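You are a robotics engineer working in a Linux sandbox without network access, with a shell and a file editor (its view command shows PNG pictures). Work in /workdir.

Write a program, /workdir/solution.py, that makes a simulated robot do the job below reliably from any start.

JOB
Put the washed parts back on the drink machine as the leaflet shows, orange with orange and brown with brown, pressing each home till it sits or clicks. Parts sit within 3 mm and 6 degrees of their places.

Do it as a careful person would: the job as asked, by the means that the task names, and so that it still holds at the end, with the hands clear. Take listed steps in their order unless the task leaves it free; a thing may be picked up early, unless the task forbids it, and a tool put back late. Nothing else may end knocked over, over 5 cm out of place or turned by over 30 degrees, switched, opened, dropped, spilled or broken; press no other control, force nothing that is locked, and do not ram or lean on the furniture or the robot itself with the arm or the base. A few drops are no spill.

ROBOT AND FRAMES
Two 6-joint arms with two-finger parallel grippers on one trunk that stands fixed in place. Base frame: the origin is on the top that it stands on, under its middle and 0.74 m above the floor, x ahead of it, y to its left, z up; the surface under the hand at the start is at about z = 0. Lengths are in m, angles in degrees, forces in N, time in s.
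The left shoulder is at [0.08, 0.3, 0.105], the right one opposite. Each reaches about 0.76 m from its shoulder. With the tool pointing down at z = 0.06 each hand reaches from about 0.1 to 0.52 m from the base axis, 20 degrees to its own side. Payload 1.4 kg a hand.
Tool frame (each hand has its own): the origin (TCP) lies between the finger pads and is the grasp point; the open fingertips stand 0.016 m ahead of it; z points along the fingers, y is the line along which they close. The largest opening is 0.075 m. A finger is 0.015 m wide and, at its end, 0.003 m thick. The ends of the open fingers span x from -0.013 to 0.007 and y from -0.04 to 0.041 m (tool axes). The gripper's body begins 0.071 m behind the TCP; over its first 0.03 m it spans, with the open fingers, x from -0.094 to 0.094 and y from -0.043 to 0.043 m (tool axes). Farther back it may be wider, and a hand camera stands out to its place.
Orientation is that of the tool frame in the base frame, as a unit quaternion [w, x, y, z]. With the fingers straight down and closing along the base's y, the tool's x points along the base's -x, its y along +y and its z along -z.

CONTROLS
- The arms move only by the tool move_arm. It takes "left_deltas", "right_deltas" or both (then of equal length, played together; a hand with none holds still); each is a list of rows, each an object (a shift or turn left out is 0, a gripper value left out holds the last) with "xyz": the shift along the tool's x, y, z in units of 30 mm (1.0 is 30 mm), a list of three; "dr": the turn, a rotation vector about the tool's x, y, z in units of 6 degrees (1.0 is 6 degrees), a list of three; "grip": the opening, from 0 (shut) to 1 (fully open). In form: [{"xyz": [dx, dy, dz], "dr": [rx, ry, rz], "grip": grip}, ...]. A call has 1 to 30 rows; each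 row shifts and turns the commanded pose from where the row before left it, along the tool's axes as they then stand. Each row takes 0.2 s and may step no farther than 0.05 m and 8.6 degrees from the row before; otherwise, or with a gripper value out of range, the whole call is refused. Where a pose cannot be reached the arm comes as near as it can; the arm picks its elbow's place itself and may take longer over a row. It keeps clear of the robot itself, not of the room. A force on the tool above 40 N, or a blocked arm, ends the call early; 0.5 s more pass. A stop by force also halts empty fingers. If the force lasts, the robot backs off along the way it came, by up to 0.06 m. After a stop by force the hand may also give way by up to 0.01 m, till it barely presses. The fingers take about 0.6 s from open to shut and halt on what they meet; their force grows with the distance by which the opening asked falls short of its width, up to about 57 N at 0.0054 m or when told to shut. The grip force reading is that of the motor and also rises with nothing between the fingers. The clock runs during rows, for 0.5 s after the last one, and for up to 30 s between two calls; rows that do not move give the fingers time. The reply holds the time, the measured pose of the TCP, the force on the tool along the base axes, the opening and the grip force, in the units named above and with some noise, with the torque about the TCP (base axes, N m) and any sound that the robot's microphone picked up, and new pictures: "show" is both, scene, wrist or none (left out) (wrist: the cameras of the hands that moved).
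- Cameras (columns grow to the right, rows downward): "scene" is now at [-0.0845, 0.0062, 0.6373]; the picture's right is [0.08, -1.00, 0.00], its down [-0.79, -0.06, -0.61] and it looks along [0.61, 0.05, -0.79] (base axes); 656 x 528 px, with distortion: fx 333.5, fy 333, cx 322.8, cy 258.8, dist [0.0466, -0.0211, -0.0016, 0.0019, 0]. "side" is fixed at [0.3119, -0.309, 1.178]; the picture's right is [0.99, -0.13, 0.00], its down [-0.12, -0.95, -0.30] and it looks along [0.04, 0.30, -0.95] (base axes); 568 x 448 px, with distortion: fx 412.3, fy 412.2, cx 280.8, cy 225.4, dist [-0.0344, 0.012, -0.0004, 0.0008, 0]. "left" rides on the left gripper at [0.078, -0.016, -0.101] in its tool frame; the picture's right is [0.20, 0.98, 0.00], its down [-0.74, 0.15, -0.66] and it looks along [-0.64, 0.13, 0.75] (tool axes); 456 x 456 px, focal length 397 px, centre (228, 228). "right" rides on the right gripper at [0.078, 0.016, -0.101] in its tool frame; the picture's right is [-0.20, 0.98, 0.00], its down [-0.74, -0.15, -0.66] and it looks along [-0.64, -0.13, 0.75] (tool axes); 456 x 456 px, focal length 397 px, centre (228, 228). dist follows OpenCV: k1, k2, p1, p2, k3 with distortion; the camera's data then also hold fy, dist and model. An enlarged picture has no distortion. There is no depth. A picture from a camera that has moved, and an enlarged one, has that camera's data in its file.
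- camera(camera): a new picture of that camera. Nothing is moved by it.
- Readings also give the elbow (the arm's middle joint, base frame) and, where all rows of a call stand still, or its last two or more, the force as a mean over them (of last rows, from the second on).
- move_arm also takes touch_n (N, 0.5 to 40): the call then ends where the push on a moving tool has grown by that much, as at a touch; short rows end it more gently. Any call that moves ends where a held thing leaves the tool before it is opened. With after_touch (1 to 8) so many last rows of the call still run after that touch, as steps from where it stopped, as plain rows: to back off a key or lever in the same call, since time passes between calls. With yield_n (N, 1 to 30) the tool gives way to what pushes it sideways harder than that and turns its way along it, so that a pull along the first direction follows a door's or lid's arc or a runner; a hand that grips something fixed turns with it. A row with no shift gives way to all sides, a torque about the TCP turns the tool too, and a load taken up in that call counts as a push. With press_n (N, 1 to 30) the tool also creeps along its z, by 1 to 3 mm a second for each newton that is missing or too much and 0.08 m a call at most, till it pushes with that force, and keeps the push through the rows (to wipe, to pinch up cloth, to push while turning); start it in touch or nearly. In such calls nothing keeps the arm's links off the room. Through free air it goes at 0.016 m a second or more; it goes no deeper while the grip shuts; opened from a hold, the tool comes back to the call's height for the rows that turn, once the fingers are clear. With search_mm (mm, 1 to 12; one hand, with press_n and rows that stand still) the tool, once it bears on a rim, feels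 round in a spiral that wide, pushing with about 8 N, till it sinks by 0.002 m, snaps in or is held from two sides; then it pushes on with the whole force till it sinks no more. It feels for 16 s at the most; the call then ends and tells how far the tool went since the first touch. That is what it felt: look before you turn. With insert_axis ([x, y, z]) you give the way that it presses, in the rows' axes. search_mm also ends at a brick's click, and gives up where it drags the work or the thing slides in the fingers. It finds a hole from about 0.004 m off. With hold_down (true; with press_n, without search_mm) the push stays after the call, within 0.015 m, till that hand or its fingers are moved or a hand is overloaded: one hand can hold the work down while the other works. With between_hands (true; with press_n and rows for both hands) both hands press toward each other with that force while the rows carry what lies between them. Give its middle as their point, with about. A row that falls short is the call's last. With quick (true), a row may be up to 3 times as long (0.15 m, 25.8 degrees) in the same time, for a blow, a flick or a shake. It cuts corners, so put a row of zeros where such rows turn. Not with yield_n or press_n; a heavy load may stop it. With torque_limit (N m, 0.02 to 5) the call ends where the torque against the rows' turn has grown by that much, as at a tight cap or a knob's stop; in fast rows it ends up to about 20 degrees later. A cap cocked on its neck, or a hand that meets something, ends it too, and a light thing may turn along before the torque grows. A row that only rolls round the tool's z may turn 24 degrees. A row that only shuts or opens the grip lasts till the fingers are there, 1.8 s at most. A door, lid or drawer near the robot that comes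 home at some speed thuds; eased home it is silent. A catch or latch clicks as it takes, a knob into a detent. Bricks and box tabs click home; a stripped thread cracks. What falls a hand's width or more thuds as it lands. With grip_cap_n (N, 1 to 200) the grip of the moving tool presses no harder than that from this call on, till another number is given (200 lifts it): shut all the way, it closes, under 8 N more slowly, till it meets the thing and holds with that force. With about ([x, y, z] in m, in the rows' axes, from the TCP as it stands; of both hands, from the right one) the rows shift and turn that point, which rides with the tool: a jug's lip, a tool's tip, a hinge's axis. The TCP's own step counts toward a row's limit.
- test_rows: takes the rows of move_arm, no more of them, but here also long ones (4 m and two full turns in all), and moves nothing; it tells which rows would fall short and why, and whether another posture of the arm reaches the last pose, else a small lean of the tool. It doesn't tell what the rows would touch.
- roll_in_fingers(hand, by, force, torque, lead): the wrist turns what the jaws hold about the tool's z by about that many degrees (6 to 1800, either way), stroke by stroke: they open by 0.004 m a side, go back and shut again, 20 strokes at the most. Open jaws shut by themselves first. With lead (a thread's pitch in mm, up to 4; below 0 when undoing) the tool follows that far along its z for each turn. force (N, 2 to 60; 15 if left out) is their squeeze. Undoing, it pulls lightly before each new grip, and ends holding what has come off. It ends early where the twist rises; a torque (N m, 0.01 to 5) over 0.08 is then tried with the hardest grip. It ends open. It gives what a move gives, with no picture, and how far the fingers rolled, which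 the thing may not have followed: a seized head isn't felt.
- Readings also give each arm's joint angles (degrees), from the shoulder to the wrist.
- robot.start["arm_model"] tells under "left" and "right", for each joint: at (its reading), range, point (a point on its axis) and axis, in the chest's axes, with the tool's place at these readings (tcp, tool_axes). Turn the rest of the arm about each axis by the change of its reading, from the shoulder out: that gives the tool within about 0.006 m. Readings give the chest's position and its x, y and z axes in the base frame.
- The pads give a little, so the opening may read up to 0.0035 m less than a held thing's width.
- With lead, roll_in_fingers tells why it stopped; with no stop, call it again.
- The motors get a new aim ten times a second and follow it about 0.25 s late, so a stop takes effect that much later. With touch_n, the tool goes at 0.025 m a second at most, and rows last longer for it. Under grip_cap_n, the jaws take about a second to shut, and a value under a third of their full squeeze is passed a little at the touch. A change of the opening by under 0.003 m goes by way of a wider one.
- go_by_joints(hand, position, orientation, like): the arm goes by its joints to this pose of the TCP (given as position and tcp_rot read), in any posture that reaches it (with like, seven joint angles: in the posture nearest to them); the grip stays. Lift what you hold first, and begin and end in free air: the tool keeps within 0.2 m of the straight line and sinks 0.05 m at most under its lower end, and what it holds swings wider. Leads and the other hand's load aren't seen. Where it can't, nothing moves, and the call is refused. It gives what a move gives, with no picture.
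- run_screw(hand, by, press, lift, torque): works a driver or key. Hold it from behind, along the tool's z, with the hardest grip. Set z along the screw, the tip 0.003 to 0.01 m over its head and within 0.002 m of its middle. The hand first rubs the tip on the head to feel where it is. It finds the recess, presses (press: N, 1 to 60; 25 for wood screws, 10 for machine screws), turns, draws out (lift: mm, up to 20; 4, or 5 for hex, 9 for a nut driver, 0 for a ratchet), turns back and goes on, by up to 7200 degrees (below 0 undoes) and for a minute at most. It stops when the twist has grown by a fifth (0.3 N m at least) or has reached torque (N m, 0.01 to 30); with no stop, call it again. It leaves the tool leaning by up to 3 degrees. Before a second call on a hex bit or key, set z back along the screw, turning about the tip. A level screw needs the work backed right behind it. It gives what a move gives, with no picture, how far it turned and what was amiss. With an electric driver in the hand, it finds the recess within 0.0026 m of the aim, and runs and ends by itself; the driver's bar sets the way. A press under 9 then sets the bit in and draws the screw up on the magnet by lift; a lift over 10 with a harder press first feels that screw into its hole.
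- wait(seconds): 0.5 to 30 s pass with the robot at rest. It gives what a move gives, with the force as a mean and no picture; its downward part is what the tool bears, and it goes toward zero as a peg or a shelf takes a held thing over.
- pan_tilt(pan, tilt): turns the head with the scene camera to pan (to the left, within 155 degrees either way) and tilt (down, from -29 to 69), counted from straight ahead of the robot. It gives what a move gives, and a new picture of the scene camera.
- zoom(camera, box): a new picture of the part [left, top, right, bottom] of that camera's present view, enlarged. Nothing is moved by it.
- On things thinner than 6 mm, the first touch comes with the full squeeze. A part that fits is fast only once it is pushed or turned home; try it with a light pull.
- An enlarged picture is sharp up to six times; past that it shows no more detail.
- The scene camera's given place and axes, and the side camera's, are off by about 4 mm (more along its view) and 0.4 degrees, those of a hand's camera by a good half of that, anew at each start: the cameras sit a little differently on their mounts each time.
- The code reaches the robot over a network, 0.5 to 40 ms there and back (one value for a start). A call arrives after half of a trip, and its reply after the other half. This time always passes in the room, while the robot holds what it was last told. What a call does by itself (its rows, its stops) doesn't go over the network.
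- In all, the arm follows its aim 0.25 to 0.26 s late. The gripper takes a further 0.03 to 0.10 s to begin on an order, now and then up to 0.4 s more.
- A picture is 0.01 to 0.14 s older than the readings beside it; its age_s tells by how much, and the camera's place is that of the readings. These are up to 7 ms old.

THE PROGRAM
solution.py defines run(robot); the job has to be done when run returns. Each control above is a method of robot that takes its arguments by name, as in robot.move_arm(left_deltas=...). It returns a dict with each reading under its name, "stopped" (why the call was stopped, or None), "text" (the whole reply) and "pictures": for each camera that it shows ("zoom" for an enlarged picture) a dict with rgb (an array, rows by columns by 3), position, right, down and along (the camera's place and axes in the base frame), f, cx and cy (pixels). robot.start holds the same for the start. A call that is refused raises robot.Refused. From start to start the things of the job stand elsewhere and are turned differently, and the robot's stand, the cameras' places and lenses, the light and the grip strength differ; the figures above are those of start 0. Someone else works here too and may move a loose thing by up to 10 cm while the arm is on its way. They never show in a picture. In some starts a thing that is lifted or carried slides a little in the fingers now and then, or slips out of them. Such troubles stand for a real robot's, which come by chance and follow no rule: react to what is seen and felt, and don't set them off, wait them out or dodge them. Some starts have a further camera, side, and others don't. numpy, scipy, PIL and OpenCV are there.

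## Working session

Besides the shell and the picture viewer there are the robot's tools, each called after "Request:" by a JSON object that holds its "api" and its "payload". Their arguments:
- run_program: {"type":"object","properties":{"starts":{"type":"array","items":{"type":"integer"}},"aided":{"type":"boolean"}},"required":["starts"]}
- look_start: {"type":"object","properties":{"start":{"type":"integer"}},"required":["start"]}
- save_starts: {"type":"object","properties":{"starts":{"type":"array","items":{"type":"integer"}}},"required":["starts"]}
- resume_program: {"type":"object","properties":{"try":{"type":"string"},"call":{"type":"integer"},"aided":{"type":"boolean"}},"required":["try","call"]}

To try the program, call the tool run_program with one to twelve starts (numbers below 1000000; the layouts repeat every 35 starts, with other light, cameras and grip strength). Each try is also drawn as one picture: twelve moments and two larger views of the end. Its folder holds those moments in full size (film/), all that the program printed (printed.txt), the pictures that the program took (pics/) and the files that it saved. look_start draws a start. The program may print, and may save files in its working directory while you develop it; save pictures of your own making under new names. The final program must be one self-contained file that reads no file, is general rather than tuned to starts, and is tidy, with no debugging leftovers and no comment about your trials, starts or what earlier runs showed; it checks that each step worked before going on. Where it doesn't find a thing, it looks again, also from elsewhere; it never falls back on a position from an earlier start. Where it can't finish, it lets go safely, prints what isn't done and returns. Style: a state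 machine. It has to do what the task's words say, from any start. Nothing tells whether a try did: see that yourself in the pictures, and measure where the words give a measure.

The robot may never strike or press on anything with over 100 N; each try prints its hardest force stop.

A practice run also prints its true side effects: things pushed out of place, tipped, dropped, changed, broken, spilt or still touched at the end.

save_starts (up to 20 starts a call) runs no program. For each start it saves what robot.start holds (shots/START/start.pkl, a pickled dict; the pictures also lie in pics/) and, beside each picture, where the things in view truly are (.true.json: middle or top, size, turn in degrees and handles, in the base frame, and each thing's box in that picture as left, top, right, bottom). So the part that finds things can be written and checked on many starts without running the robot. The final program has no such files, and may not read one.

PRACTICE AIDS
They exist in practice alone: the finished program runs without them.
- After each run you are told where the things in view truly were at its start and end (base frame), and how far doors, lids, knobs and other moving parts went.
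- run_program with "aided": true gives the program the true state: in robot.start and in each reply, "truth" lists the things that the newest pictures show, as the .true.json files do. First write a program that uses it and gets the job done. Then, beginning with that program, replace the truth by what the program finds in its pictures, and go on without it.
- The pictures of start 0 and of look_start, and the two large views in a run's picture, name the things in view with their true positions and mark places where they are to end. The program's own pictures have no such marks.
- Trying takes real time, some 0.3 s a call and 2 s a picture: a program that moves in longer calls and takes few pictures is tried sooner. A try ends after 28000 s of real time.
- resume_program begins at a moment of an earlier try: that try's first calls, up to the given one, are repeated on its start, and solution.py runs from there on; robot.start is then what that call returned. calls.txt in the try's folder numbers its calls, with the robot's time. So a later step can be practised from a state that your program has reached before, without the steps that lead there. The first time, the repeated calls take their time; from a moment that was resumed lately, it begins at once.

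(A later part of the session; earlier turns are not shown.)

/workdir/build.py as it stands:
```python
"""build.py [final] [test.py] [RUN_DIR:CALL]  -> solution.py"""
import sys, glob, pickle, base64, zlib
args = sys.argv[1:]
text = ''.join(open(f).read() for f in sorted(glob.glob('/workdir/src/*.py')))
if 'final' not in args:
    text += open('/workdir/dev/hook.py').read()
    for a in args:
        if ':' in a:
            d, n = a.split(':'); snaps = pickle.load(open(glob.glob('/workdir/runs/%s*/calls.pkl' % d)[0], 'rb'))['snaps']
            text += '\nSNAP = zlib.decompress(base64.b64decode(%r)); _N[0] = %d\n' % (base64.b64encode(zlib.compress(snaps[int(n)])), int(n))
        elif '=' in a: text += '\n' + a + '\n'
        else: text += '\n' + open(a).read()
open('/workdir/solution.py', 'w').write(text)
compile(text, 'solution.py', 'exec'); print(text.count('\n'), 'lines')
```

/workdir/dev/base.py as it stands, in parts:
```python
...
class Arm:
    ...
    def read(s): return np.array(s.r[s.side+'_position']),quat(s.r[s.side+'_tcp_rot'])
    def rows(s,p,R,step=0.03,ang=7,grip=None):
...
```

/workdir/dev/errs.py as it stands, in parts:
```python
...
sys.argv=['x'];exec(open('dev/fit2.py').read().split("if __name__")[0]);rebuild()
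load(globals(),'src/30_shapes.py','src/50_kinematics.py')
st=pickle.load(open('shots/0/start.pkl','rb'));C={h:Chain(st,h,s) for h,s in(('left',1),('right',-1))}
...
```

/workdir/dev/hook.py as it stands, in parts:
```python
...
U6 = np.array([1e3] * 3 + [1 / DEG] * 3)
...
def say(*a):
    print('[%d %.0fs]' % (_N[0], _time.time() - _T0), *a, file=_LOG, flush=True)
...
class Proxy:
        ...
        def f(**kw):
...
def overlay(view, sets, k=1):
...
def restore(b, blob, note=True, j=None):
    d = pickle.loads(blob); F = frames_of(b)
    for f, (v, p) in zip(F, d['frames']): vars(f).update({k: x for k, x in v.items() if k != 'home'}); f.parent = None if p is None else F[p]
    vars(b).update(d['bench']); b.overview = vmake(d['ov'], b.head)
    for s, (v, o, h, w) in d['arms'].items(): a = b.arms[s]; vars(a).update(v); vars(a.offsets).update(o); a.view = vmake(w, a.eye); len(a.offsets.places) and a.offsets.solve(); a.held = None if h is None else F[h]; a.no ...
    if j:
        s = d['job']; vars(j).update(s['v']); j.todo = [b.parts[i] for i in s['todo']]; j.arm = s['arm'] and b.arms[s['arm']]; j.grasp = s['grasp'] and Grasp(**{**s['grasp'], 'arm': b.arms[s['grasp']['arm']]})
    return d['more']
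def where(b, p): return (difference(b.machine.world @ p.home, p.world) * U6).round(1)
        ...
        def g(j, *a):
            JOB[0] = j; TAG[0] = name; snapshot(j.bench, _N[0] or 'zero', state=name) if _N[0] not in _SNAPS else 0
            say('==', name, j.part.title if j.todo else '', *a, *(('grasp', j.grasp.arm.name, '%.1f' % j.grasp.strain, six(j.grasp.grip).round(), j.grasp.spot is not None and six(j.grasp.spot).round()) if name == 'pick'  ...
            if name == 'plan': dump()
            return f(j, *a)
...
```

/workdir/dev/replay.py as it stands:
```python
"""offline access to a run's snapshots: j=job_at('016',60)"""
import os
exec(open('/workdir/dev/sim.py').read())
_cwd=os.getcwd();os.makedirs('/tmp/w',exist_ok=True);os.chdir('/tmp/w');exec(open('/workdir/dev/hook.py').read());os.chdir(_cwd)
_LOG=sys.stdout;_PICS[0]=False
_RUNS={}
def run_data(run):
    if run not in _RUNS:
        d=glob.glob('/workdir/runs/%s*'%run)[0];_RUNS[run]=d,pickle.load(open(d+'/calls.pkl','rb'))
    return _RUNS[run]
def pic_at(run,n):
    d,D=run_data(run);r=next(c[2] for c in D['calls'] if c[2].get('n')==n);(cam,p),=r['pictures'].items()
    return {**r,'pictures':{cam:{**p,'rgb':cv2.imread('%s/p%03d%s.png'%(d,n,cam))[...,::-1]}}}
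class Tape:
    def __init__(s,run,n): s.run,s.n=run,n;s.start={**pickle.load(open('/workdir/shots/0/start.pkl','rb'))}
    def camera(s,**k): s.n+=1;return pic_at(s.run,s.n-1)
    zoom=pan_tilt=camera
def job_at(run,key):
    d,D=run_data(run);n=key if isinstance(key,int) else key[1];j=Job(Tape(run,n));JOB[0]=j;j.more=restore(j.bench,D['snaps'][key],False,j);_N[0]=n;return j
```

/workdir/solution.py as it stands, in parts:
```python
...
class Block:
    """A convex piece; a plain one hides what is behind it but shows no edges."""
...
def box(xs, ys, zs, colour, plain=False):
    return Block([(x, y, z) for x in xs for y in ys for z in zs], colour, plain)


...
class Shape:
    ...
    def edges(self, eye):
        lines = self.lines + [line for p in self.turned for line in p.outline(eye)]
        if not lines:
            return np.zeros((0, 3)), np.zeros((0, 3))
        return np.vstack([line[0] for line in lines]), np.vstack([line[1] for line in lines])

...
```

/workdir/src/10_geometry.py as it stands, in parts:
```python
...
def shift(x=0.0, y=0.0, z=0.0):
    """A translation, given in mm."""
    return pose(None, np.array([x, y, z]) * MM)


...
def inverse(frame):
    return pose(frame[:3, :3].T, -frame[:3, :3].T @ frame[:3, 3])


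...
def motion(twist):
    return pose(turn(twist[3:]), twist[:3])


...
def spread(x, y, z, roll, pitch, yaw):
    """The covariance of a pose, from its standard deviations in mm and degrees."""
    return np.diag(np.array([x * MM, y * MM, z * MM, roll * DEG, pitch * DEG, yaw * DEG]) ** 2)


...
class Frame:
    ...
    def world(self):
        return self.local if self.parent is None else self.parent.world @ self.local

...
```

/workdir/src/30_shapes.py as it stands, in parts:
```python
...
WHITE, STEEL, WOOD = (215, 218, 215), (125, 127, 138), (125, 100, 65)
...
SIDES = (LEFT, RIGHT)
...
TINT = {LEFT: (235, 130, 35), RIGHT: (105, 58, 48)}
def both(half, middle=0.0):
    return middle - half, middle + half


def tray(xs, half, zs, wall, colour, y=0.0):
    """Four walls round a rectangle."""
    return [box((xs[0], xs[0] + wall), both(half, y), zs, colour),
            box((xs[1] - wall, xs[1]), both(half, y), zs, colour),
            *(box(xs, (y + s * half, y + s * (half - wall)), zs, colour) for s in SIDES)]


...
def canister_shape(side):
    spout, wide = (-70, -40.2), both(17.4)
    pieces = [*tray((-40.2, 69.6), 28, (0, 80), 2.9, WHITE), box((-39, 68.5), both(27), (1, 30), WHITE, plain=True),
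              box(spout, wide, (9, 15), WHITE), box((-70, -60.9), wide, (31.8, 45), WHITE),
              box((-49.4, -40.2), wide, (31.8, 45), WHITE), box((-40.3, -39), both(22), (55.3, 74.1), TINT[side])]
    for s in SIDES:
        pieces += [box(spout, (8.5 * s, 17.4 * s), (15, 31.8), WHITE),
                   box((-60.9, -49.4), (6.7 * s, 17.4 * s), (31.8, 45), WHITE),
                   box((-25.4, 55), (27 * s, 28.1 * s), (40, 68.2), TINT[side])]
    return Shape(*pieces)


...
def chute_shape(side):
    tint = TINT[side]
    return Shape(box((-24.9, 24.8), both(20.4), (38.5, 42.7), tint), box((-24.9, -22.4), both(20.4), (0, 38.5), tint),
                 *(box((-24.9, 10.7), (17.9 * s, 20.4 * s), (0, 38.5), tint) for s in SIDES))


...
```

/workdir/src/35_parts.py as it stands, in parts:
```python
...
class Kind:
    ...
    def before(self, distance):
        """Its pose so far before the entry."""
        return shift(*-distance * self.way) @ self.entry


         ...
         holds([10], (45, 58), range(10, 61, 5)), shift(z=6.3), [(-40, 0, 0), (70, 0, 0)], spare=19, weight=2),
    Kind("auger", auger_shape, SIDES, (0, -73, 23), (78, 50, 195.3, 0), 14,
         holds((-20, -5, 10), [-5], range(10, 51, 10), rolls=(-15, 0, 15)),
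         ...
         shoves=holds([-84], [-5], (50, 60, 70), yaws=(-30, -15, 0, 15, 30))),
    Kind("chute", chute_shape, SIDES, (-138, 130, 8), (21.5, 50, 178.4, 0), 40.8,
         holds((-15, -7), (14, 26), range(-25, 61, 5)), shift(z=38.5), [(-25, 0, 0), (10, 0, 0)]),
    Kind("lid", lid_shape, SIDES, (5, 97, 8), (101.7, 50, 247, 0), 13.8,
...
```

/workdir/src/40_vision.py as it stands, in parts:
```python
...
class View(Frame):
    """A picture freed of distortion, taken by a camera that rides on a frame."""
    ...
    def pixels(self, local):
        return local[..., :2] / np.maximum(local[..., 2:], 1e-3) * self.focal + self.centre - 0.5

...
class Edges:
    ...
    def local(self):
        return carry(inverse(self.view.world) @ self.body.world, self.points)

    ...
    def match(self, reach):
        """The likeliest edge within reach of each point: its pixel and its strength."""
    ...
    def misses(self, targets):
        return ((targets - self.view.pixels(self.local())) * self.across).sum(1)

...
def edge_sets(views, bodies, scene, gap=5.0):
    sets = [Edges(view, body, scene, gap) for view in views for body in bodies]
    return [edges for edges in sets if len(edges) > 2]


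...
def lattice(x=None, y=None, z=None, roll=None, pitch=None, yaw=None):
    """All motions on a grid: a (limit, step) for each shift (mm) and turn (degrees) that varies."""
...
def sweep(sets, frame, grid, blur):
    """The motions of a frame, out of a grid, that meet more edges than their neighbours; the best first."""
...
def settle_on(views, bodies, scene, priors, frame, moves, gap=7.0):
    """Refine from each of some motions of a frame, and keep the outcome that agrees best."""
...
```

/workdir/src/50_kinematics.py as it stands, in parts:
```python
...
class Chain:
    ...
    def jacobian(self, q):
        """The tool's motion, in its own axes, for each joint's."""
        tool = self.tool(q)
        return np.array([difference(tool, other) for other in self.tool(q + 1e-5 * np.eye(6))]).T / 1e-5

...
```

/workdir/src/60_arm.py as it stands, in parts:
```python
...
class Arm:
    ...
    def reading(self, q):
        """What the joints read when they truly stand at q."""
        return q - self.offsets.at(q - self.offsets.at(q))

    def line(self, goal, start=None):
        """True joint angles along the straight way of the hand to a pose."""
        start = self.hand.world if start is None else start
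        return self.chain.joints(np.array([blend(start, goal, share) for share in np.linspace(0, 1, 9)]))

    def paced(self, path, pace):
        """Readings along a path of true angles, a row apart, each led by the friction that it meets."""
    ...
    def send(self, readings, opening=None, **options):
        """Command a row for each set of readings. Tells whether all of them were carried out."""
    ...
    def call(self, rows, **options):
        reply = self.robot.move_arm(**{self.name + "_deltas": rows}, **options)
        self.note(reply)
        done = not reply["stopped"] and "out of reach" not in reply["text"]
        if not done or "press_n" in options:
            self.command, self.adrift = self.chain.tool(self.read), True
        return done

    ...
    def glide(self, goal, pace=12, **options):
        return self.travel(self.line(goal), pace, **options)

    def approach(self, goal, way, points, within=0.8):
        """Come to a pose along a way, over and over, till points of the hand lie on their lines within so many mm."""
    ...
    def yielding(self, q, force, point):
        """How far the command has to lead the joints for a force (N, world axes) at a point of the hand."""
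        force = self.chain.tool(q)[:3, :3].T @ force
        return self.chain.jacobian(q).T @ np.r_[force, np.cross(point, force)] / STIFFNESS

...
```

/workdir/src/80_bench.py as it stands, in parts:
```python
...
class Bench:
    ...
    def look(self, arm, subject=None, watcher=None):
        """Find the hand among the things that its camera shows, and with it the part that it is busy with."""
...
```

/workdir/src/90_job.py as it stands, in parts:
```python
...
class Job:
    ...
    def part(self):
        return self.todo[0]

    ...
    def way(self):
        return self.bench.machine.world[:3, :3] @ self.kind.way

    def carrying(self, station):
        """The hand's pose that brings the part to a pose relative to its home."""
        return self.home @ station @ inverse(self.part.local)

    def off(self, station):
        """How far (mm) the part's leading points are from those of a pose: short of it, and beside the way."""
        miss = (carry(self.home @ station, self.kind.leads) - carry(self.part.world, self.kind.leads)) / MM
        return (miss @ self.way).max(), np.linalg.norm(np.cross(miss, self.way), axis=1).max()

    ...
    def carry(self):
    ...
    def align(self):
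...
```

View /tmp/a.jpg

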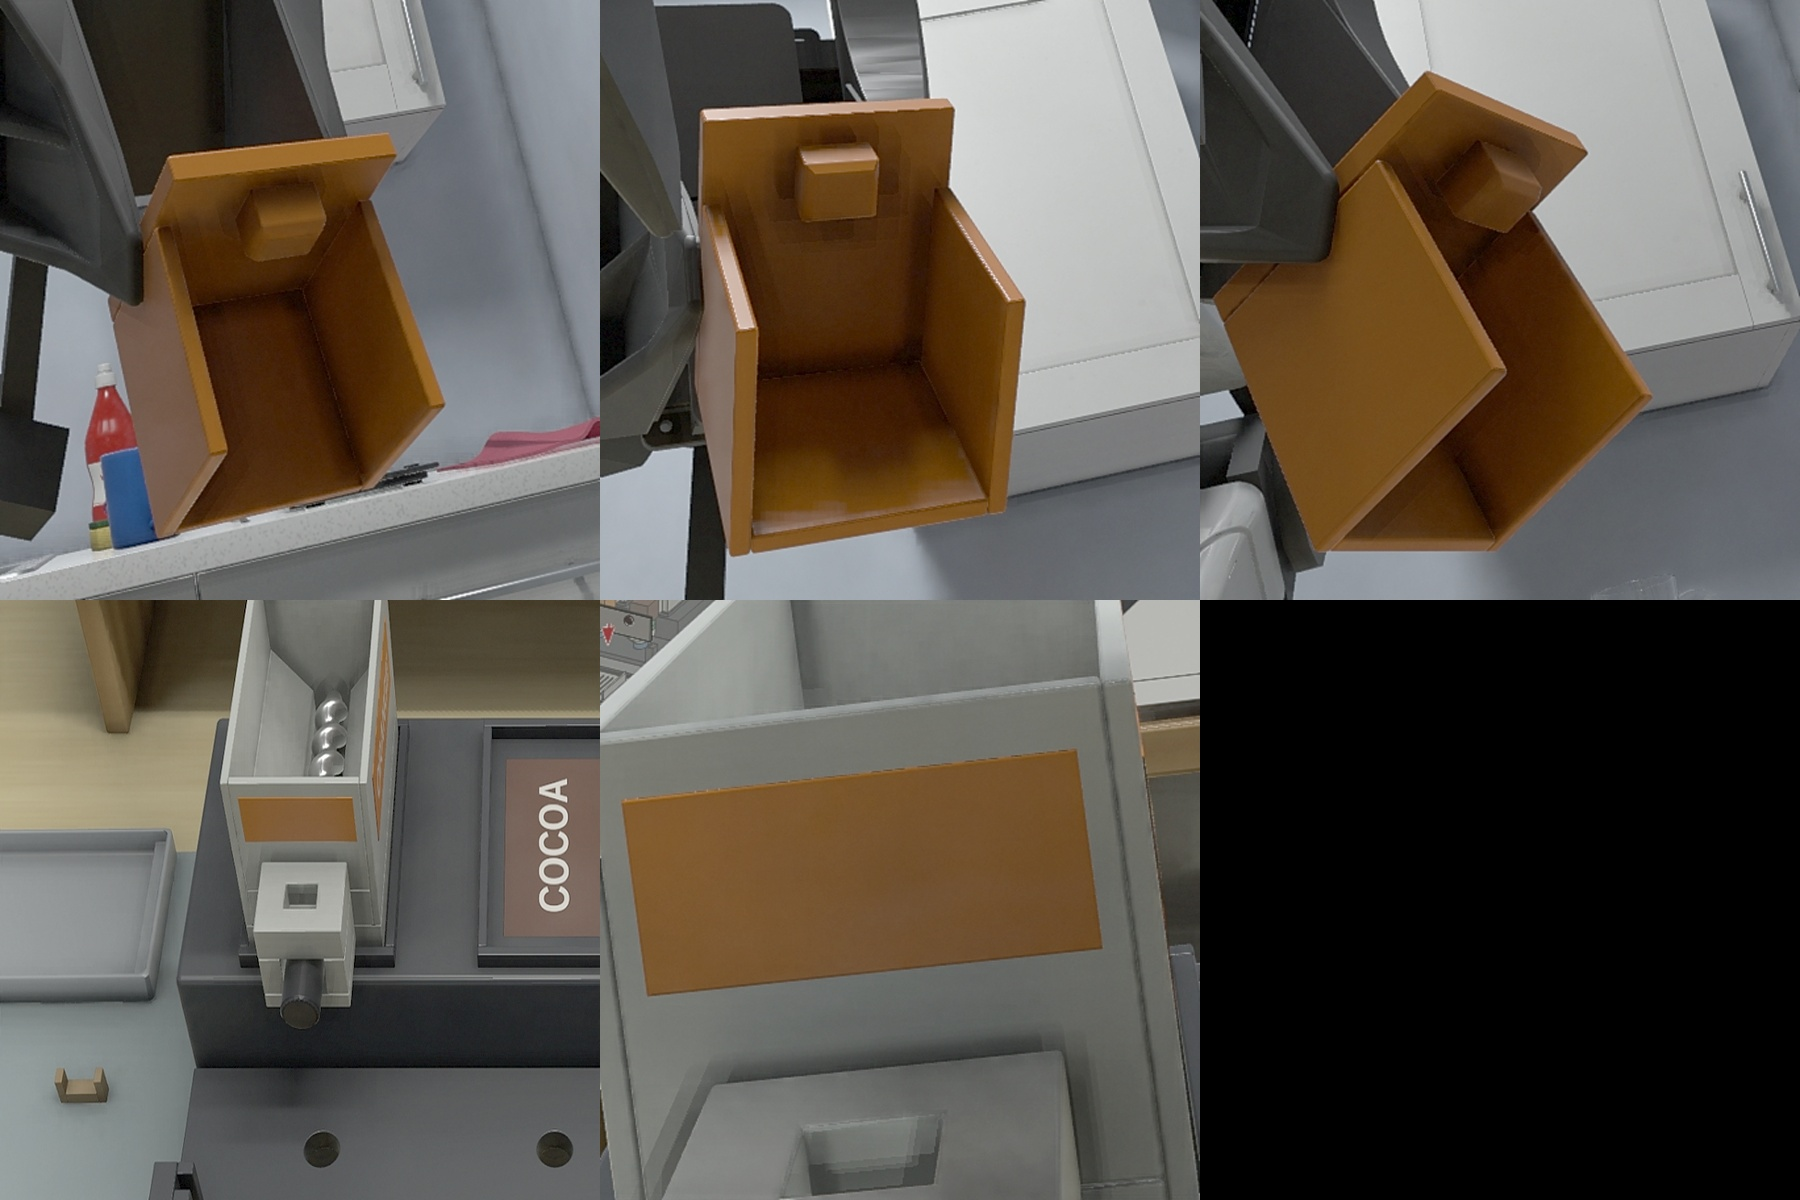

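```bash
cd /workdir && cat > dev/sfit.py <<'E'
"""generic shape fit: items=[(view, body_pose_world, occluders)], make(par)->Shape; Gauss-Newton on nearest-edge distances"""
exec(open('/workdir/dev/replay.py').read())
from scipy.spatial import cKDTree
def sfit(make, par, free, items, rounds=(6,4,3,3), pose_sig=(3,3,3,2,2,2), prior=2.0, gap=3):
    """items: list of (views, body, scene); bodies are refined in pose together with the shape"""
    p0=dict(par);par=dict(par)
    for reach in rounds:
        sh=make(par);rows=[];res=[];ws=[]
        nb=len(items);n=len(free)+6*nb
        N=np.zeros((n,n));g=np.zeros(n)
        alt=[make({**par,k:par[k]+0.05}) for k in free]
        for bi,(views,body,scene) in enumerate(items):
            body.shape=sh
            for e in edge_sets(views,[body],scene,gap):
                t,m=e.match(reach);miss=e.misses(t);J=np.zeros((len(e),n));J[:,len(free)+6*bi:len(free)+6*bi+6]=e.jacobian(body)
                tv=inverse(e.view.world)@body.world;eye=inverse(tv)[:3,3];P0,W0=sh.edges(eye)
                for k,a in enumerate(alt):
                    P,W=a.edges(eye);_,i=cKDTree(np.c_[P,abs(W)*0.02]).query(np.c_[e.points,abs(W0[e.index])*0.02])
                    d=P[i]-e.points;d-=(d*W[i]).sum(1)[:,None]*W[i]
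                    J[:,k]=((e.view.pixels(carry(tv,e.points+d))-e.view.pixels(carry(tv,e.points)))*e.across).sum(1)/0.05
                w=m/(1+(miss/max(1,reach/3))**2)**2/3
                N+=J.T@(J*w[:,None]);g+=J.T@(w*miss)
        pr=np.r_[np.full(len(free),1/prior**2),np.tile(1/(np.array(pose_sig)/U6)**2,nb)]
        g[:len(free)]+=pr[:len(free)]*np.array([p0[k]-par[k] for k in free])
        C=np.linalg.inv(N+np.diag(pr));x=C@g
        for k,v in zip(free,x): par[k]+=v
        for bi,(views,body,scene) in enumerate(items): body.local=body.local@motion(x[len(free)+6*bi:][:6])
    sh=make(par)
    for views,body,scene in items: body.shape=sh
    print(' '.join('%s=%.2f(%.2f)'%(k,par[k],C[i,i]**.5) for i,k in enumerate(free)))
    return par
def show(items,out='/tmp/a.jpg',k=700,gap=4,cols=3):
    ims=[]
    for views,body,scene in items:
        sets=edge_sets(views,[body],scene,gap)
        for v in views:
            im=overlay(v,sets,k/v.size[1]);im=im[::-1,::-1] if v.size[0]==v.size[1] else im[:,(im.shape[1]-k)//2:][:,:k];ims.append(im)
    while len(ims)%cols and len(ims)>cols: ims.append(ims[0]*0)
    cv2.imwrite(out,np.vstack([np.hstack(ims[i:i+cols]) for i in range(0,len(ims),cols)])[...,::-1])
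def view_at(run,n,parent): return View(next(iter(pic_at(run,n)['pictures'].values())),parent)
E
cat > /tmp/c.py <<'E'
exec(open('/workdir/dev/sfit.py').read())
def make(p):
    tint=TINT[1];w=20.4
    peg=[(p['px']+a*h,b*h,z) for a in(-1,1) for b in(-1,1) for h,z in((p['ph'],p['roof']),(p['ph'],p['pz']+p['cz']),(p['ph']-p['c'],p['pz']))]
    return Shape(box((-24.9,p['x1']),both(w),(p['roof'],p['top']),tint),box((-24.9,p['fw']),both(w),(0,p['roof']),tint),
        *(box((-24.9,p['sx']),(p['wi']*s,w*s),(0,p['roof']),tint) for s in SIDES),Block(peg,tint))
par=dict(px=10,ph=6,pz=28.5,cz=2,c=1.5,roof=38.5,top=42.7,x1=24.8,fw=-22.4,sx=10.7,wi=17.9)
items=[]
for k,n in((0,115),(1,120),(2,125)):
    d,D=run_data('019');j=Job(Tape('019',n));restore(j.bench,D['snaps'][('peg',k)],False,j);b=j.bench;L,R=b.arms[1],b.arms[-1];part=L.held;part.shape=make(par)
    v=view_at('019',n,R.eye);sc=[part,*L.bodies,*R.fingers]
    mv=sweep(edge_sets([v],[part],sc,8),part,lattice((14,1),(14,1),(14,1)),3)
    print(settle_on([v],[part],sc,{part:(part.local,spread(10,10,10,4,4,4))},part,mv[:6]))
    items.append(([v],part,sc))
par=sfit(make,par,list(par),items,(8,8,6,4,3,3))
show(items)
E
python3 /tmp/c.py
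```

```text
0.6142629060319864
0.6536593971159351
0.6187595896412
px=10.00(0.17) ph=6.12(0.12) pz=28.60(0.26) cz=1.59(0.29) c=1.68(0.29) roof=38.35(0.11) top=42.92(0.12) x1=24.73(0.11) fw=-22.12(0.10) sx=10.63(0.10) wi=17.66(0.04)
```

View /tmp/a.jpg

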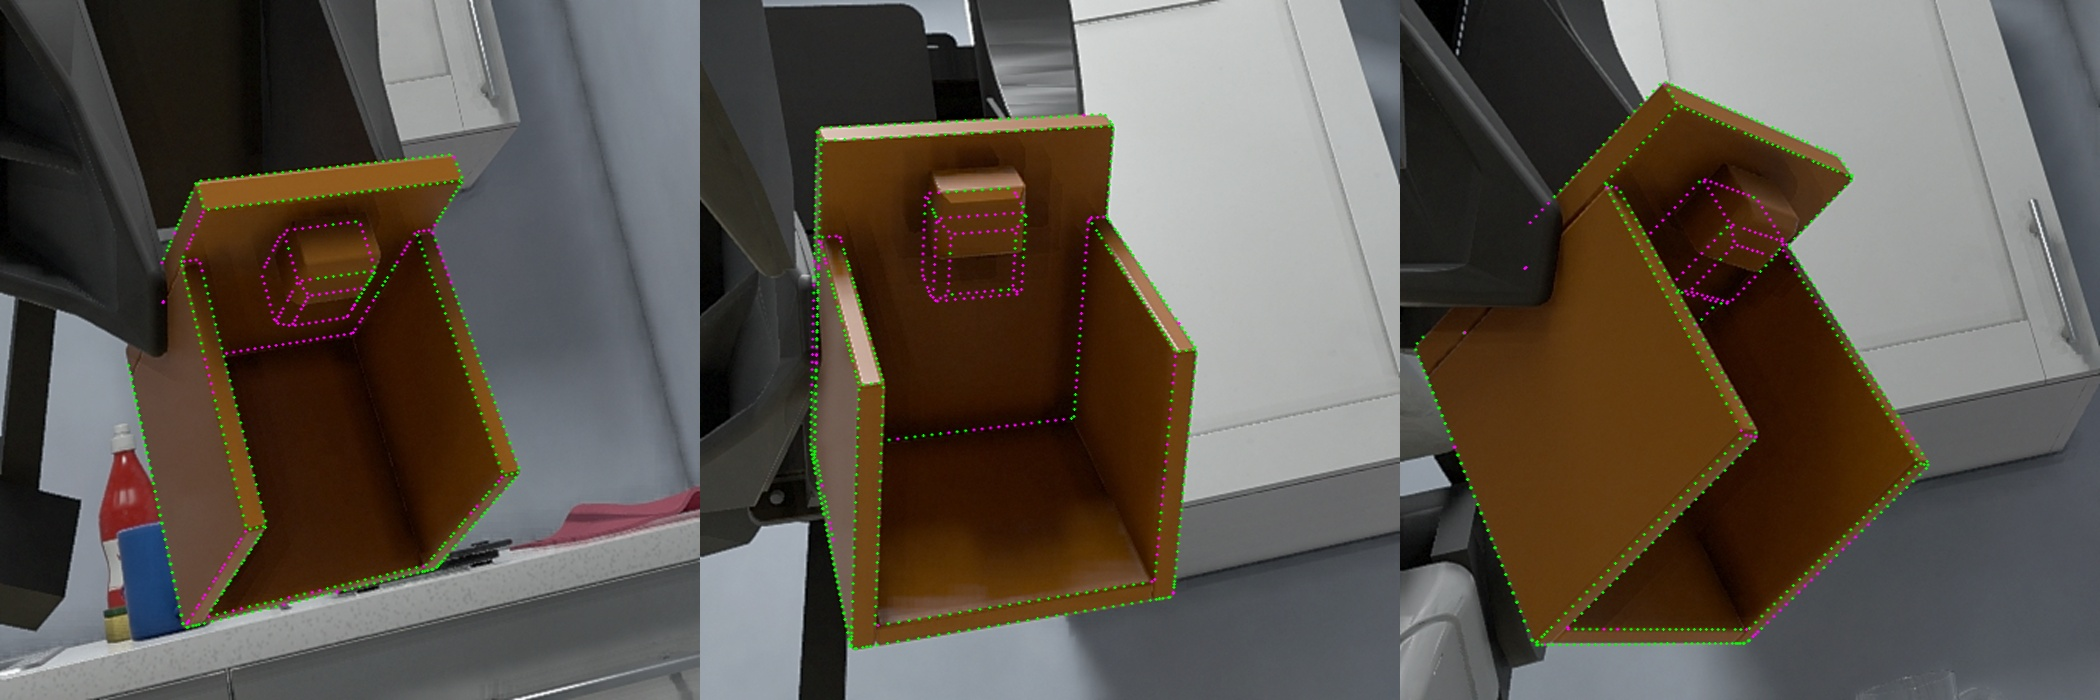

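```bash
cd /workdir && sed -i 's/par=dict(px=10,ph=6,pz=28.5,cz=2,c=1.5/par=dict(px=14.5,ph=5.8,pz=28.8,cz=2.5,c=0.8/' /tmp/c.py && cat >> /tmp/c.py <<'E'
def can(p):
    side=1;spout,wide=(p['s0'],-40.2),both(p['w']);h0,h1=p['hx']-p['hh'],p['hx']+p['hh'];T=p['t']
    pieces = [*tray((-40.2, 69.6), 28, (0, 80), p['wall'], WHITE), box((-39, 68.5), both(27), (1, 30), WHITE, plain=True),
              box(spout, wide, (p['b'], 15), WHITE), box((p['s0'], h0), wide, (31.8, T), WHITE),
              box((h1, -40.2), wide, (31.8, T), WHITE), box((-40.3, -39), both(22), (55.3, 74.1), TINT[side])]
    for s in SIDES:
        pieces += [box(spout, (8.5 * s, p['w'] * s), (15, 31.8), WHITE),
                   box((h0,h1), (p['hy'] * s, p['w'] * s), (31.8, T), WHITE),
                   box((-25.4, 55), (27 * s, 28.1 * s), (40, 68.2), TINT[side])]
    return Shape(*pieces)
it2=[]
j=Job(Tape('019',131));restore(j.bench,D['snaps'][('peg',9)],False,j);b=j.bench;c=[p for p in b.parts if p.title=='left canister'][0]
it2.append(([view_at('019',131,b.arms[-1].eye)],c,b.scene))
j=Job(Tape('019',131));restore(j.bench,D['snaps'][('peg',9)],False,j);b=j.bench;c=[p for p in b.parts if p.title=='left canister'][0]
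it2.append(([view_at('019',128,b.head)],c,[b.machine,c,*[p for p in b.parts if p.title=='left auger']]))
j=job_at('018',('look',114));b=j.bench;c=[p for p in b.parts if p.title=='left canister'][0]
it2.append(([view_at('018',115,b.arms[-1].eye)],c,b.scene))
p=dict(s0=-70,w=17.4,hx=-55.15,hh=5.75,hy=6.7,t=45,b=9,wall=2.9)
sfit(can,p,list(p),it2,(8,6,4,3,3),pose_sig=(1,1,1,.5,.5,.5))
show(items+it2,k=640)
E
python3 /tmp/c.py
```

```text
0.6660657725212383
0.6869284701985137
0.6486317425323539
px=13.97(0.14) ph=5.87(0.08) pz=28.93(0.13) cz=1.68(0.17) c=1.10(0.10) roof=38.31(0.11) top=42.90(0.12) x1=24.75(0.11) fw=-22.12(0.10) sx=10.62(0.10) wi=17.67(0.04)
s0=-69.83(0.15) w=17.01(0.06) hx=-54.99(0.21) hh=5.33(0.18) hy=6.49(0.16) t=45.35(0.13) b=8.49(0.21) wall=2.84(0.06)
```

View /tmp/a.jpg

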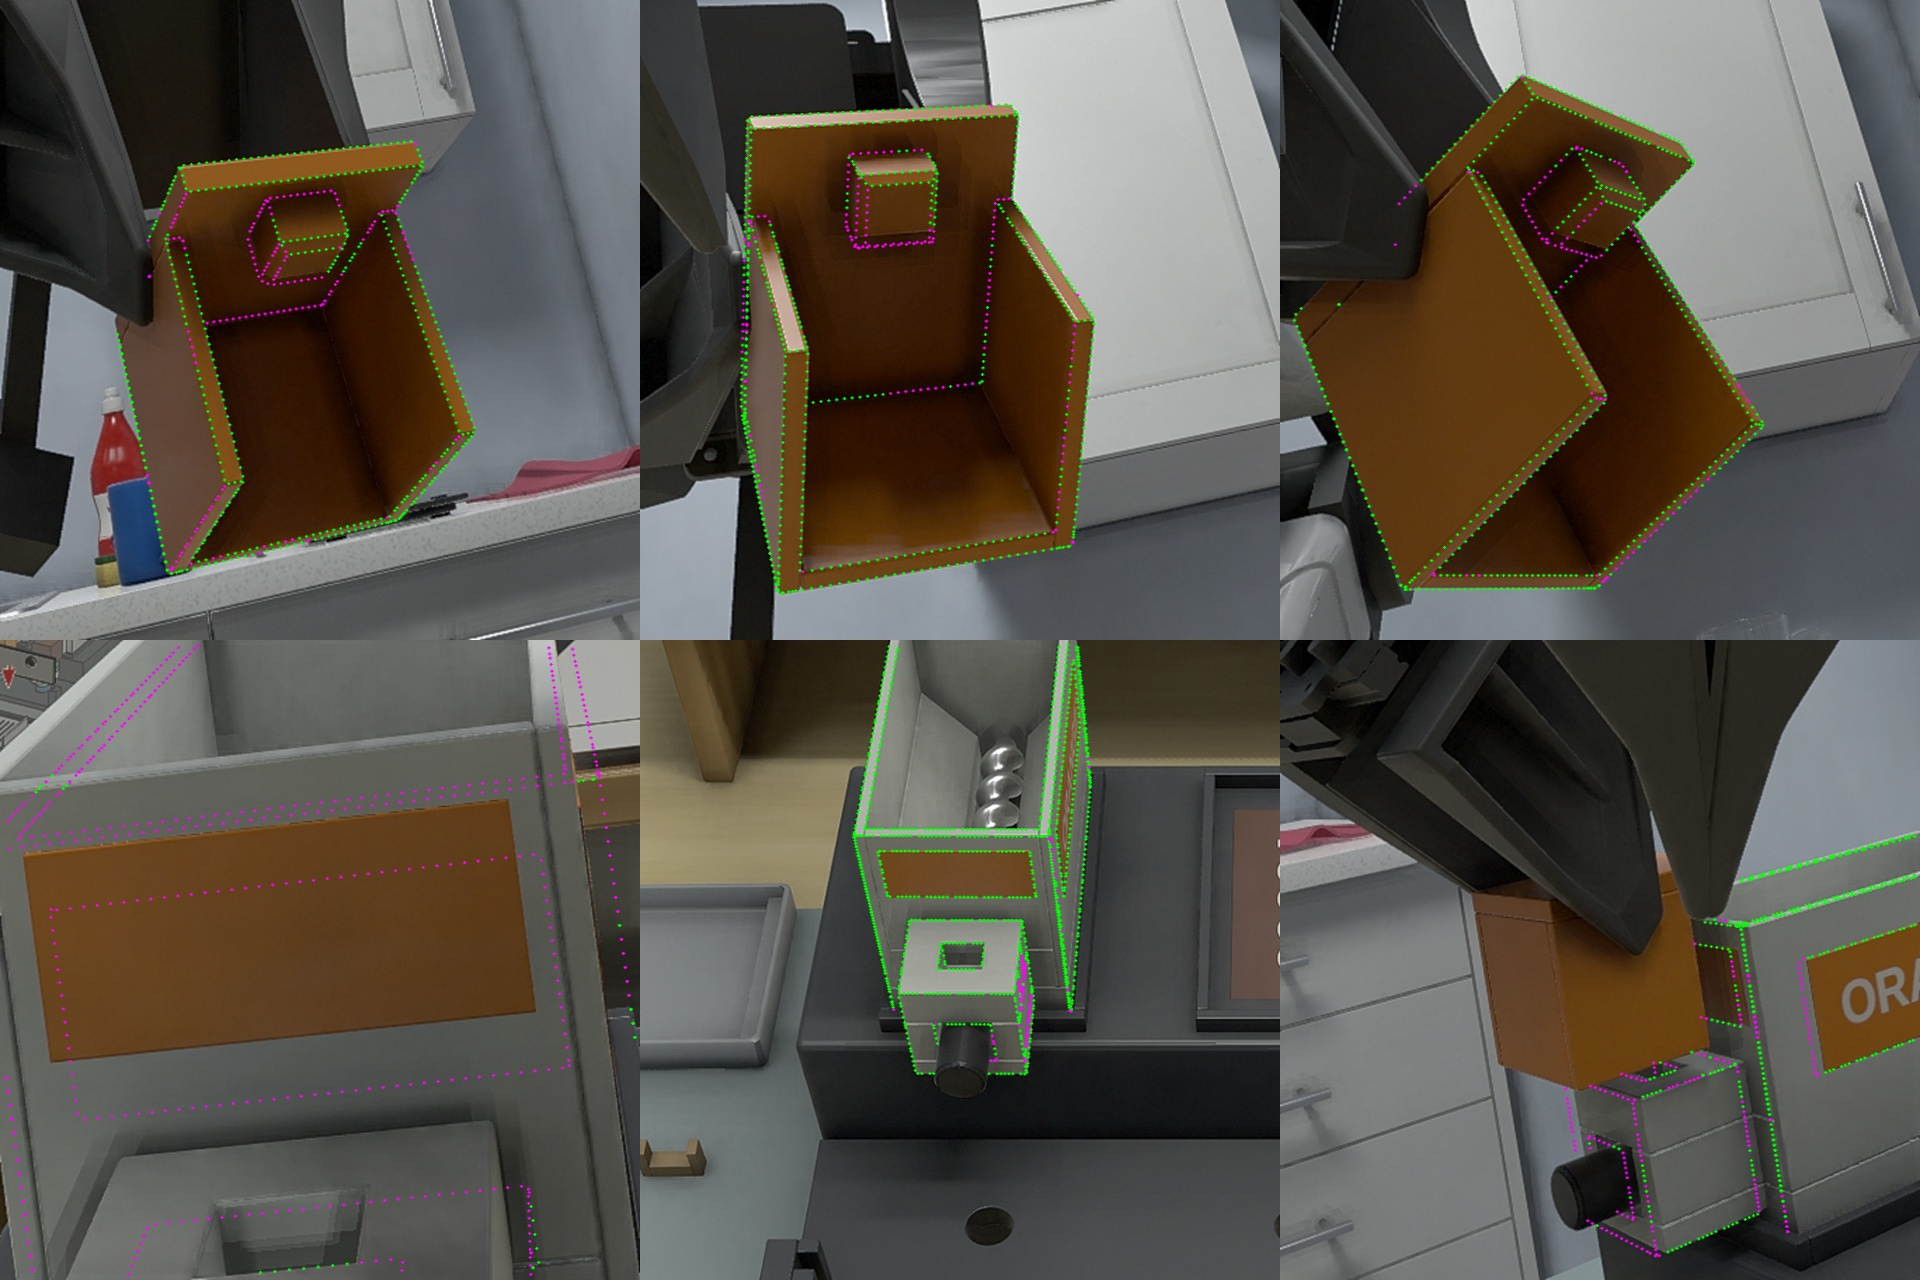

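```bash
cd /workdir && python3 - <<'E'
p='src/30_shapes.py';s=open(p).read()
s=s.replace('''    return Shape(box((-24.9, 24.8), both(20.4), (38.5, 42.7), tint), box((-24.9, -22.4), both(20.4), (0, 38.5), tint),
                 *(box((-24.9, 10.7), (17.9 * s, 20.4 * s), (0, 38.5), tint) for s in SIDES))''','''    return Shape(box(both(24.8), both(20.4), (38.3, 42.9), tint), box((-24.8, -22.1), both(20.4), (0, 38.3), tint),
                 box(both(5, 14.8), both(5.9), (28.9, 38.3), tint, plain=True),
                 *(box((-24.8, 10.6), (17.7 * s, 20.4 * s), (0, 38.3), tint) for s in SIDES))''')
s=s.replace('''    spout, wide = (-70, -40.2), both(17.4)''','''    spout, wide = (-69.9, -40.2), both(17.1)''')
s=s.replace('''box(spout, wide, (9, 15), WHITE), box((-70, -60.9), wide, (31.8, 45), WHITE),
              box((-49.4, -40.2), wide, (31.8, 45), WHITE)''','''box(spout, wide, (8.7, 15), WHITE), box((-69.9, -60.5), wide, (31.8, 45.2), WHITE),
              box((-49.6, -40.2), wide, (31.8, 45.2), WHITE)''')
s=s.replace('''(8.5 * s, 17.4 * s), (15, 31.8)''','''(8.5 * s, 17.1 * s), (15, 31.8)''').replace('''box((-60.9, -49.4), (6.7 * s, 17.4 * s), (31.8, 45), WHITE)''','''box((-60.5, -49.6), (6.5 * s, 17.1 * s), (31.8, 45.2), WHITE)''')
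open(p,'w').write(s)
p='src/35_parts.py';s=open(p).read()
s=s.replace("(21.5, 50, 178.4, 0)","(16.4, 50, 178.9, 0)").replace("shift(z=38.5), [(-25, 0, 0), (10, 0, 0)]","shift(z=38.3), [(-5, 0, 0), (10, 0, 0)]").replace("(78, 50, 195.3, 0)","(77, 50, 195.5, 0)")
open(p,'w').write(s)
E
cat > dev/t7.py <<'E'
def shake(arm, goal, way, point, force, wig, n=12, period=6):
    path = arm.line(goal); rows, q = arm.paced(path, 4), arm.reading(path[-1])
    lead, across = arm.yielding(q, force * way, point), np.linalg.svd(way[None])[2][1:]
    rows += [q + lead] * 2
    for i in range(n):
        a = i * 2 * np.pi / period
        rows.append(q + lead + arm.yielding(q, wig * min(1, (i + 2) / n * 1.3) * across.T @ [np.cos(a), np.sin(a)], point))
    return arm.send(np.array([*rows, q + lead, q + lead]) + arm.trim)
def test(j):
    arm, kind = j.arm, j.kind; j.align(); point = carry(j.part.local, kind.leads).mean(0)
    for how in ('w3', 'w5', 'w8', 's4', 's10'):
        for dy in (1.5, -1.5, 2.5):
            o = shift(0, dy)
            arm.glide(j.carrying(o @ kind.before(5))); arm.approach(j.carrying(o @ kind.before(3)), j.way, carry(j.part.local, kind.leads)); a = where(j.bench, j.part)
            if how[0] == 'w': shake(arm, j.carrying(o @ kind.before(-4)), j.way, point, 1.5, float(how[1:]), 20, 10)
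            else:
                arm.glide(j.carrying(o @ kind.before(0)), 4)
                arm.call([{}] * 3, press_n=8, search_mm=float(how[1:]), insert_axis=(arm.hand.world[:3, :3].T @ j.way).tolist())
            say('TRIAL', how, dy, a[:3], '->', where(j.bench, j.part), 'off', np.round(j.off(kind.entry), 1))
            arm.glide(shift(z=5 - j.off(kind.entry)[0]) @ arm.hand.world)
        arm.approach(j.carrying(kind.before(4)), j.way, carry(j.part.local, kind.leads)); j.look()
E
python3 build.py 018:116 dev/t7.py
```

```text
1847 lines
```

Request:
{"api": "resume_program", "payload": {"try": "018_start5", "call": 116}}

```text
start 5: the program ran to its end; ended at 592 s after 138 calls; force stops 0; side effects: dm chute0 is still touched; picture: runs/020_start5/film.png
truly, at the start (base frame, m): mixing funnel middle [0.222, 0.303, 0.028], turned -89.0 degrees; steam trap middle [0.228, 0.22, 0.016], turned -89.0 degrees; auger middle [0.362, 0.241, 0.023], turned -89.0 degrees; mixing funnel middle [0.289, -0.258, 0.028], turned -83.0 degrees; steam trap middle [0.283, -0.175, 0.016], turned -83.0 degrees; auger middle [0.42, -0.178, 0.023], turned -83.0 degrees; drip pan middle [0.502, 0.307, 0.017], turned -89.0 degrees; drip grille middle [0.57, -0.255, 0.019], turned -83.0 degrees; front panel middle [0.44, -0.135, 0.036], turned 7.0 degrees; outlet nozzle middle [0.221, 0.37, 0.025], turned -89.0 degrees; orange canister middle [0.362, 0.314, 0.048], turned -89.0 degrees; powder chute middle [0.222, 0.443, 0.03], turned -89.0 degrees; canister lid middle [0.366, 0.411, 0.019], turned -89.0 degrees; outlet nozzle middle [0.297, -0.324, 0.025], turned -83.0 degrees; cocoa canister middle [0.429, -0.25, 0.048], turned -83.0 degrees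; powder chute middle [0.308, -0.396, 0.03], turned -83.0 degrees
truly, at the end (base frame, m): mixing funnel middle [0.222, 0.302, 0.028], turned -89.0 degrees; steam trap middle [0.228, 0.219, 0.016], turned -89.0 degrees; auger middle [0.363, 0.09, 0.235], turned -91.0 degrees; mixing funnel middle [0.289, -0.258, 0.028], turned -83.0 degrees; steam trap middle [0.283, -0.175, 0.016], turned -83.0 degrees; auger middle [0.42, -0.178, 0.023], turned -83.0 degrees; drip pan middle [0.502, 0.307, 0.017], turned -89.0 degrees; drip grille middle [0.57, -0.255, 0.019], turned -83.0 degrees; front panel middle [0.44, -0.135, 0.036], turned 7.0 degrees; outlet nozzle middle [0.221, 0.369, 0.025], turned -89.0 degrees; orange canister middle [0.374, 0.089, 0.252], turned -91.0 degrees; powder chute middle [0.304, 0.09, 0.24], turned -90.0 degrees; canister lid middle [0.366, 0.411, 0.019], turned -89.0 degrees; outlet nozzle middle [0.297, -0.324, 0.025], turned -83.0 degrees; cocoa canister middle [0.429, -0.25, 0.048], turned -83.0 degrees; powder chute middle [0.308, -0.396, 0.03], turned -83.0 degrees
```

```bash
cd /workdir && W=330 ./lg 020 | grep -E "TRIAL|look|search_mm|Error|END"
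```

```text
[123 27s] look l+ 0.68 hand [-0.2 0.5 0. 0. -0. 0.1] subj 0.63 [-0.1 -0.2 -0.2 -0.1 0. -0. ] AT [-1. -0.4 43.5 -0. -0.1 -0.2] 5.8s 
[127 41s] look l+ 0.68 hand [-0.3 0.4 0.4 -0. -0. -0. ] subj 0.62 [-0.2 0. -0. -0.2 0.1 0.1] AT [0.9 0.4 42.3 -0.3 -0.1 0.2] 7.3s 
[131 54s] look l+ 0.68 hand [0.2 0.1 0.5 -0.1 0. -0. ] subj 0.62 [0.1 0. -0. 0. 0. -0. ] AT [-0.4 0.1 41.5 0.3 0.3 -0.2] 6.5s 
[134 68s] TRIAL w3 1.5 [0.2 1.3 41.5] -> [-7.9 2.5 29.5 0.4 2.1 -0.8] off [-8.6 8.3]
[138 81s] TRIAL w3 -1.5 [-0.7 -1.8 39.9] -> [-7.9 2.7 29.8 1.1 2.1 -0.5] off [-8.4 8.4]
[145 99s] TRIAL w3 2.5 [1.3 1.7 41.6] -> [-9.6 2.6 27.9 0.8 2.1 -1.1] off [-10.2 9.9]
[153 115s] look l+ 0.66 hand [-0.4 -0.2 0.8 0. -0.1 -0.1] subj 0.61 [-1.2 0. 0.1 -0.1 0.2 0.1] AT [-1. -0.8 40. -0.2 0.3 -0.1] 6.2s 
[159 133s] TRIAL w5 1.5 [-1.8 1.1 40.1] -> [-8.8 1.7 28.2 0.6 2.5 -1. ] off [-9.9 9. ]
[165 147s] TRIAL w5 -1.5 [0.2 -1. 40.7] -> [-9.6 3.7 27.1 1.2 2.5 -0.6] off [-11. 10.4]
[170 160s] TRIAL w5 2.5 [-0.4 2.1 41.3] -> [-10.3 4.4 27.8 1.1 2.1 -0.9] off [-10.3 11.2]
[175 169s] look l+ 0.74 hand [0.4 -0.4 -0.5 0. -0. 0.1] subj 0.72 [-0.8 0.1 0.1 0. 0.1 0.1] AT [-1.4 -0.2 41.3 0.2 -0.2 0.3] 6.5s 
[178 183s] TRIAL w8 1.5 [0.7 1.7 41.1] -> [-22.6 21.5 22.5 5.7 4.5 -1.4] off [-15.4 31.2]
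[183 198s] TRIAL w8 -1.5 [0.5 -1.4 43.1] -> [-22.5 19.4 22.6 5.1 4.7 -1.2] off [-15.3 29.8]
[190 217s] TRIAL w8 2.5 [-6.2 3.4 38.5] -> [-8.1 10.6 27.4 1.7 2.3 -0.2] off [-10.7 13.4]
[198 232s] look l+ 0.74 hand [-0.1 0.5 -0.7 0. 0. 0.1] subj 0.49 [-0.5 -0.1 -1.3 0.1 0.6 0.1] AT [0.9 0.9 41.8 -0.1 0.6 0.3] 4.9s 
[202 246s] . l 3 {'press_n': 8, 'search_mm': 4.0, 'insert_axis': [0.7254670958101106, 0.009764150930216731, 0.6881875865296148]} t 414.5 F [-0.2, -0.6, 1.3] w 39.9/55 the left tool went since the first touch: [-0.0003, 0.0016, -0.0007] heard: snap stopped in row 3 (left hand): it sank and bears again, or is held from two sides; 
[202 246s] TRIAL s4 1.5 [-0. 0.7 40.1] -> [-0.6 0.9 4.9 -1.4 -1.6 0.1] off [-33.1 1.1]
[211 281s] . l 3 {'press_n': 8, 'search_mm': 4.0, 'insert_axis': [0.7228479117373305, 0.010938843940305218, 0.6909205729968027]} t 448.4 F [-3.5, 5.4, 4.2] w 39.9/54 the left tool went since the first touch: [0.0062, 0.0005, -0.0076]
[211 281s] TRIAL s4 -1.5 [0.8 -0.2 41.3] -> [12.4 -10.6 2.7 -7.3 -8.3 2.2] off [-34.2 16.5]
[220 320s] . l 3 {'press_n': 8, 'search_mm': 4.0, 'insert_axis': [0.7190538506535238, 0.0014384059718293204, 0.6949528695160557]} t 482.8 F [-0.5, 0.0, 10.9] w 39.9/54 the left tool went since the first touch: [-0.0006, -0.0034, -0.0058]
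[220 320s] TRIAL s4 2.5 [-0.7 4.1 40.9] -> [1.4 -4.5 0.3 -1. -7.4 1.9] off [-36.7 4.9]
[227 334s] look l+ 0.57 hand [1.4 -0.6 1.8 0. -0.1 -0.1] subj 0.47 [-1. 0.1 -0.9 0.3 1.3 -0.1] AT [-1. -0.7 38. 0.3 1.3 -0.2] 5.9s 
[232 371s] . l 3 {'press_n': 8, 'search_mm': 10.0, 'insert_axis': [0.7359363525597344, 0.015560461161490072, 0.676871891150398]} t 520.8 F [-2.5, 2.6, 3.7] w 39.9/55 the left tool went since the first touch: [0.003, -0.0003, -0.0045]
[232 371s] TRIAL s10 1.5 [-0.3 1. 40.8] -> [5.9 -3.1 -0.4 -6.1 -8.2 3.4] off [-37.3 6.9]
[239 404s] . l 3 {'press_n': 8, 'search_mm': 10.0, 'insert_axis': [0.7294999076930909, 0.011490922087910017, 0.6838843786674336]} t 551.5 F [3.3, -1.8, 8.6] w 39.9/55 the left tool went since the first touch: [0.0053, -0.003, -0.0077]
[239 404s] TRIAL s10 -1.5 [-0.3 -1.2 40.2] -> [11.3 -15.9 1.1 -5.6 -9.8 2.8] off [-35.5 19.8]
[246 439s] . l 3 {'press_n': 8, 'search_mm': 10.0, 'insert_axis': [0.7341219291723453, 0.008762113296565515, 0.6789611317880077]} t 582.2 F [3.7, -4.2, 8.8] w 39.9/54 the left tool went since the first touch: [-0.003, -0.0014, -0.0085]
[246 439s] TRIAL s10 2.5 [0. 2.5 42.3] -> [-0.5 -3.7 -2.3 -4. -10.2 1.9] off [-38.9 3.9]
[254 458s] look l+ 0.58 hand [-1.1 0.7 -0.8 -0. 0. 0.1] subj 0.68 [0.9 -0.1 -2.7 -0.3 -0.8 -0.1] AT [0.7 0.6 39.5 -0.1 -0.7 -0.4] 6.6s 
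[254 458s] END
```

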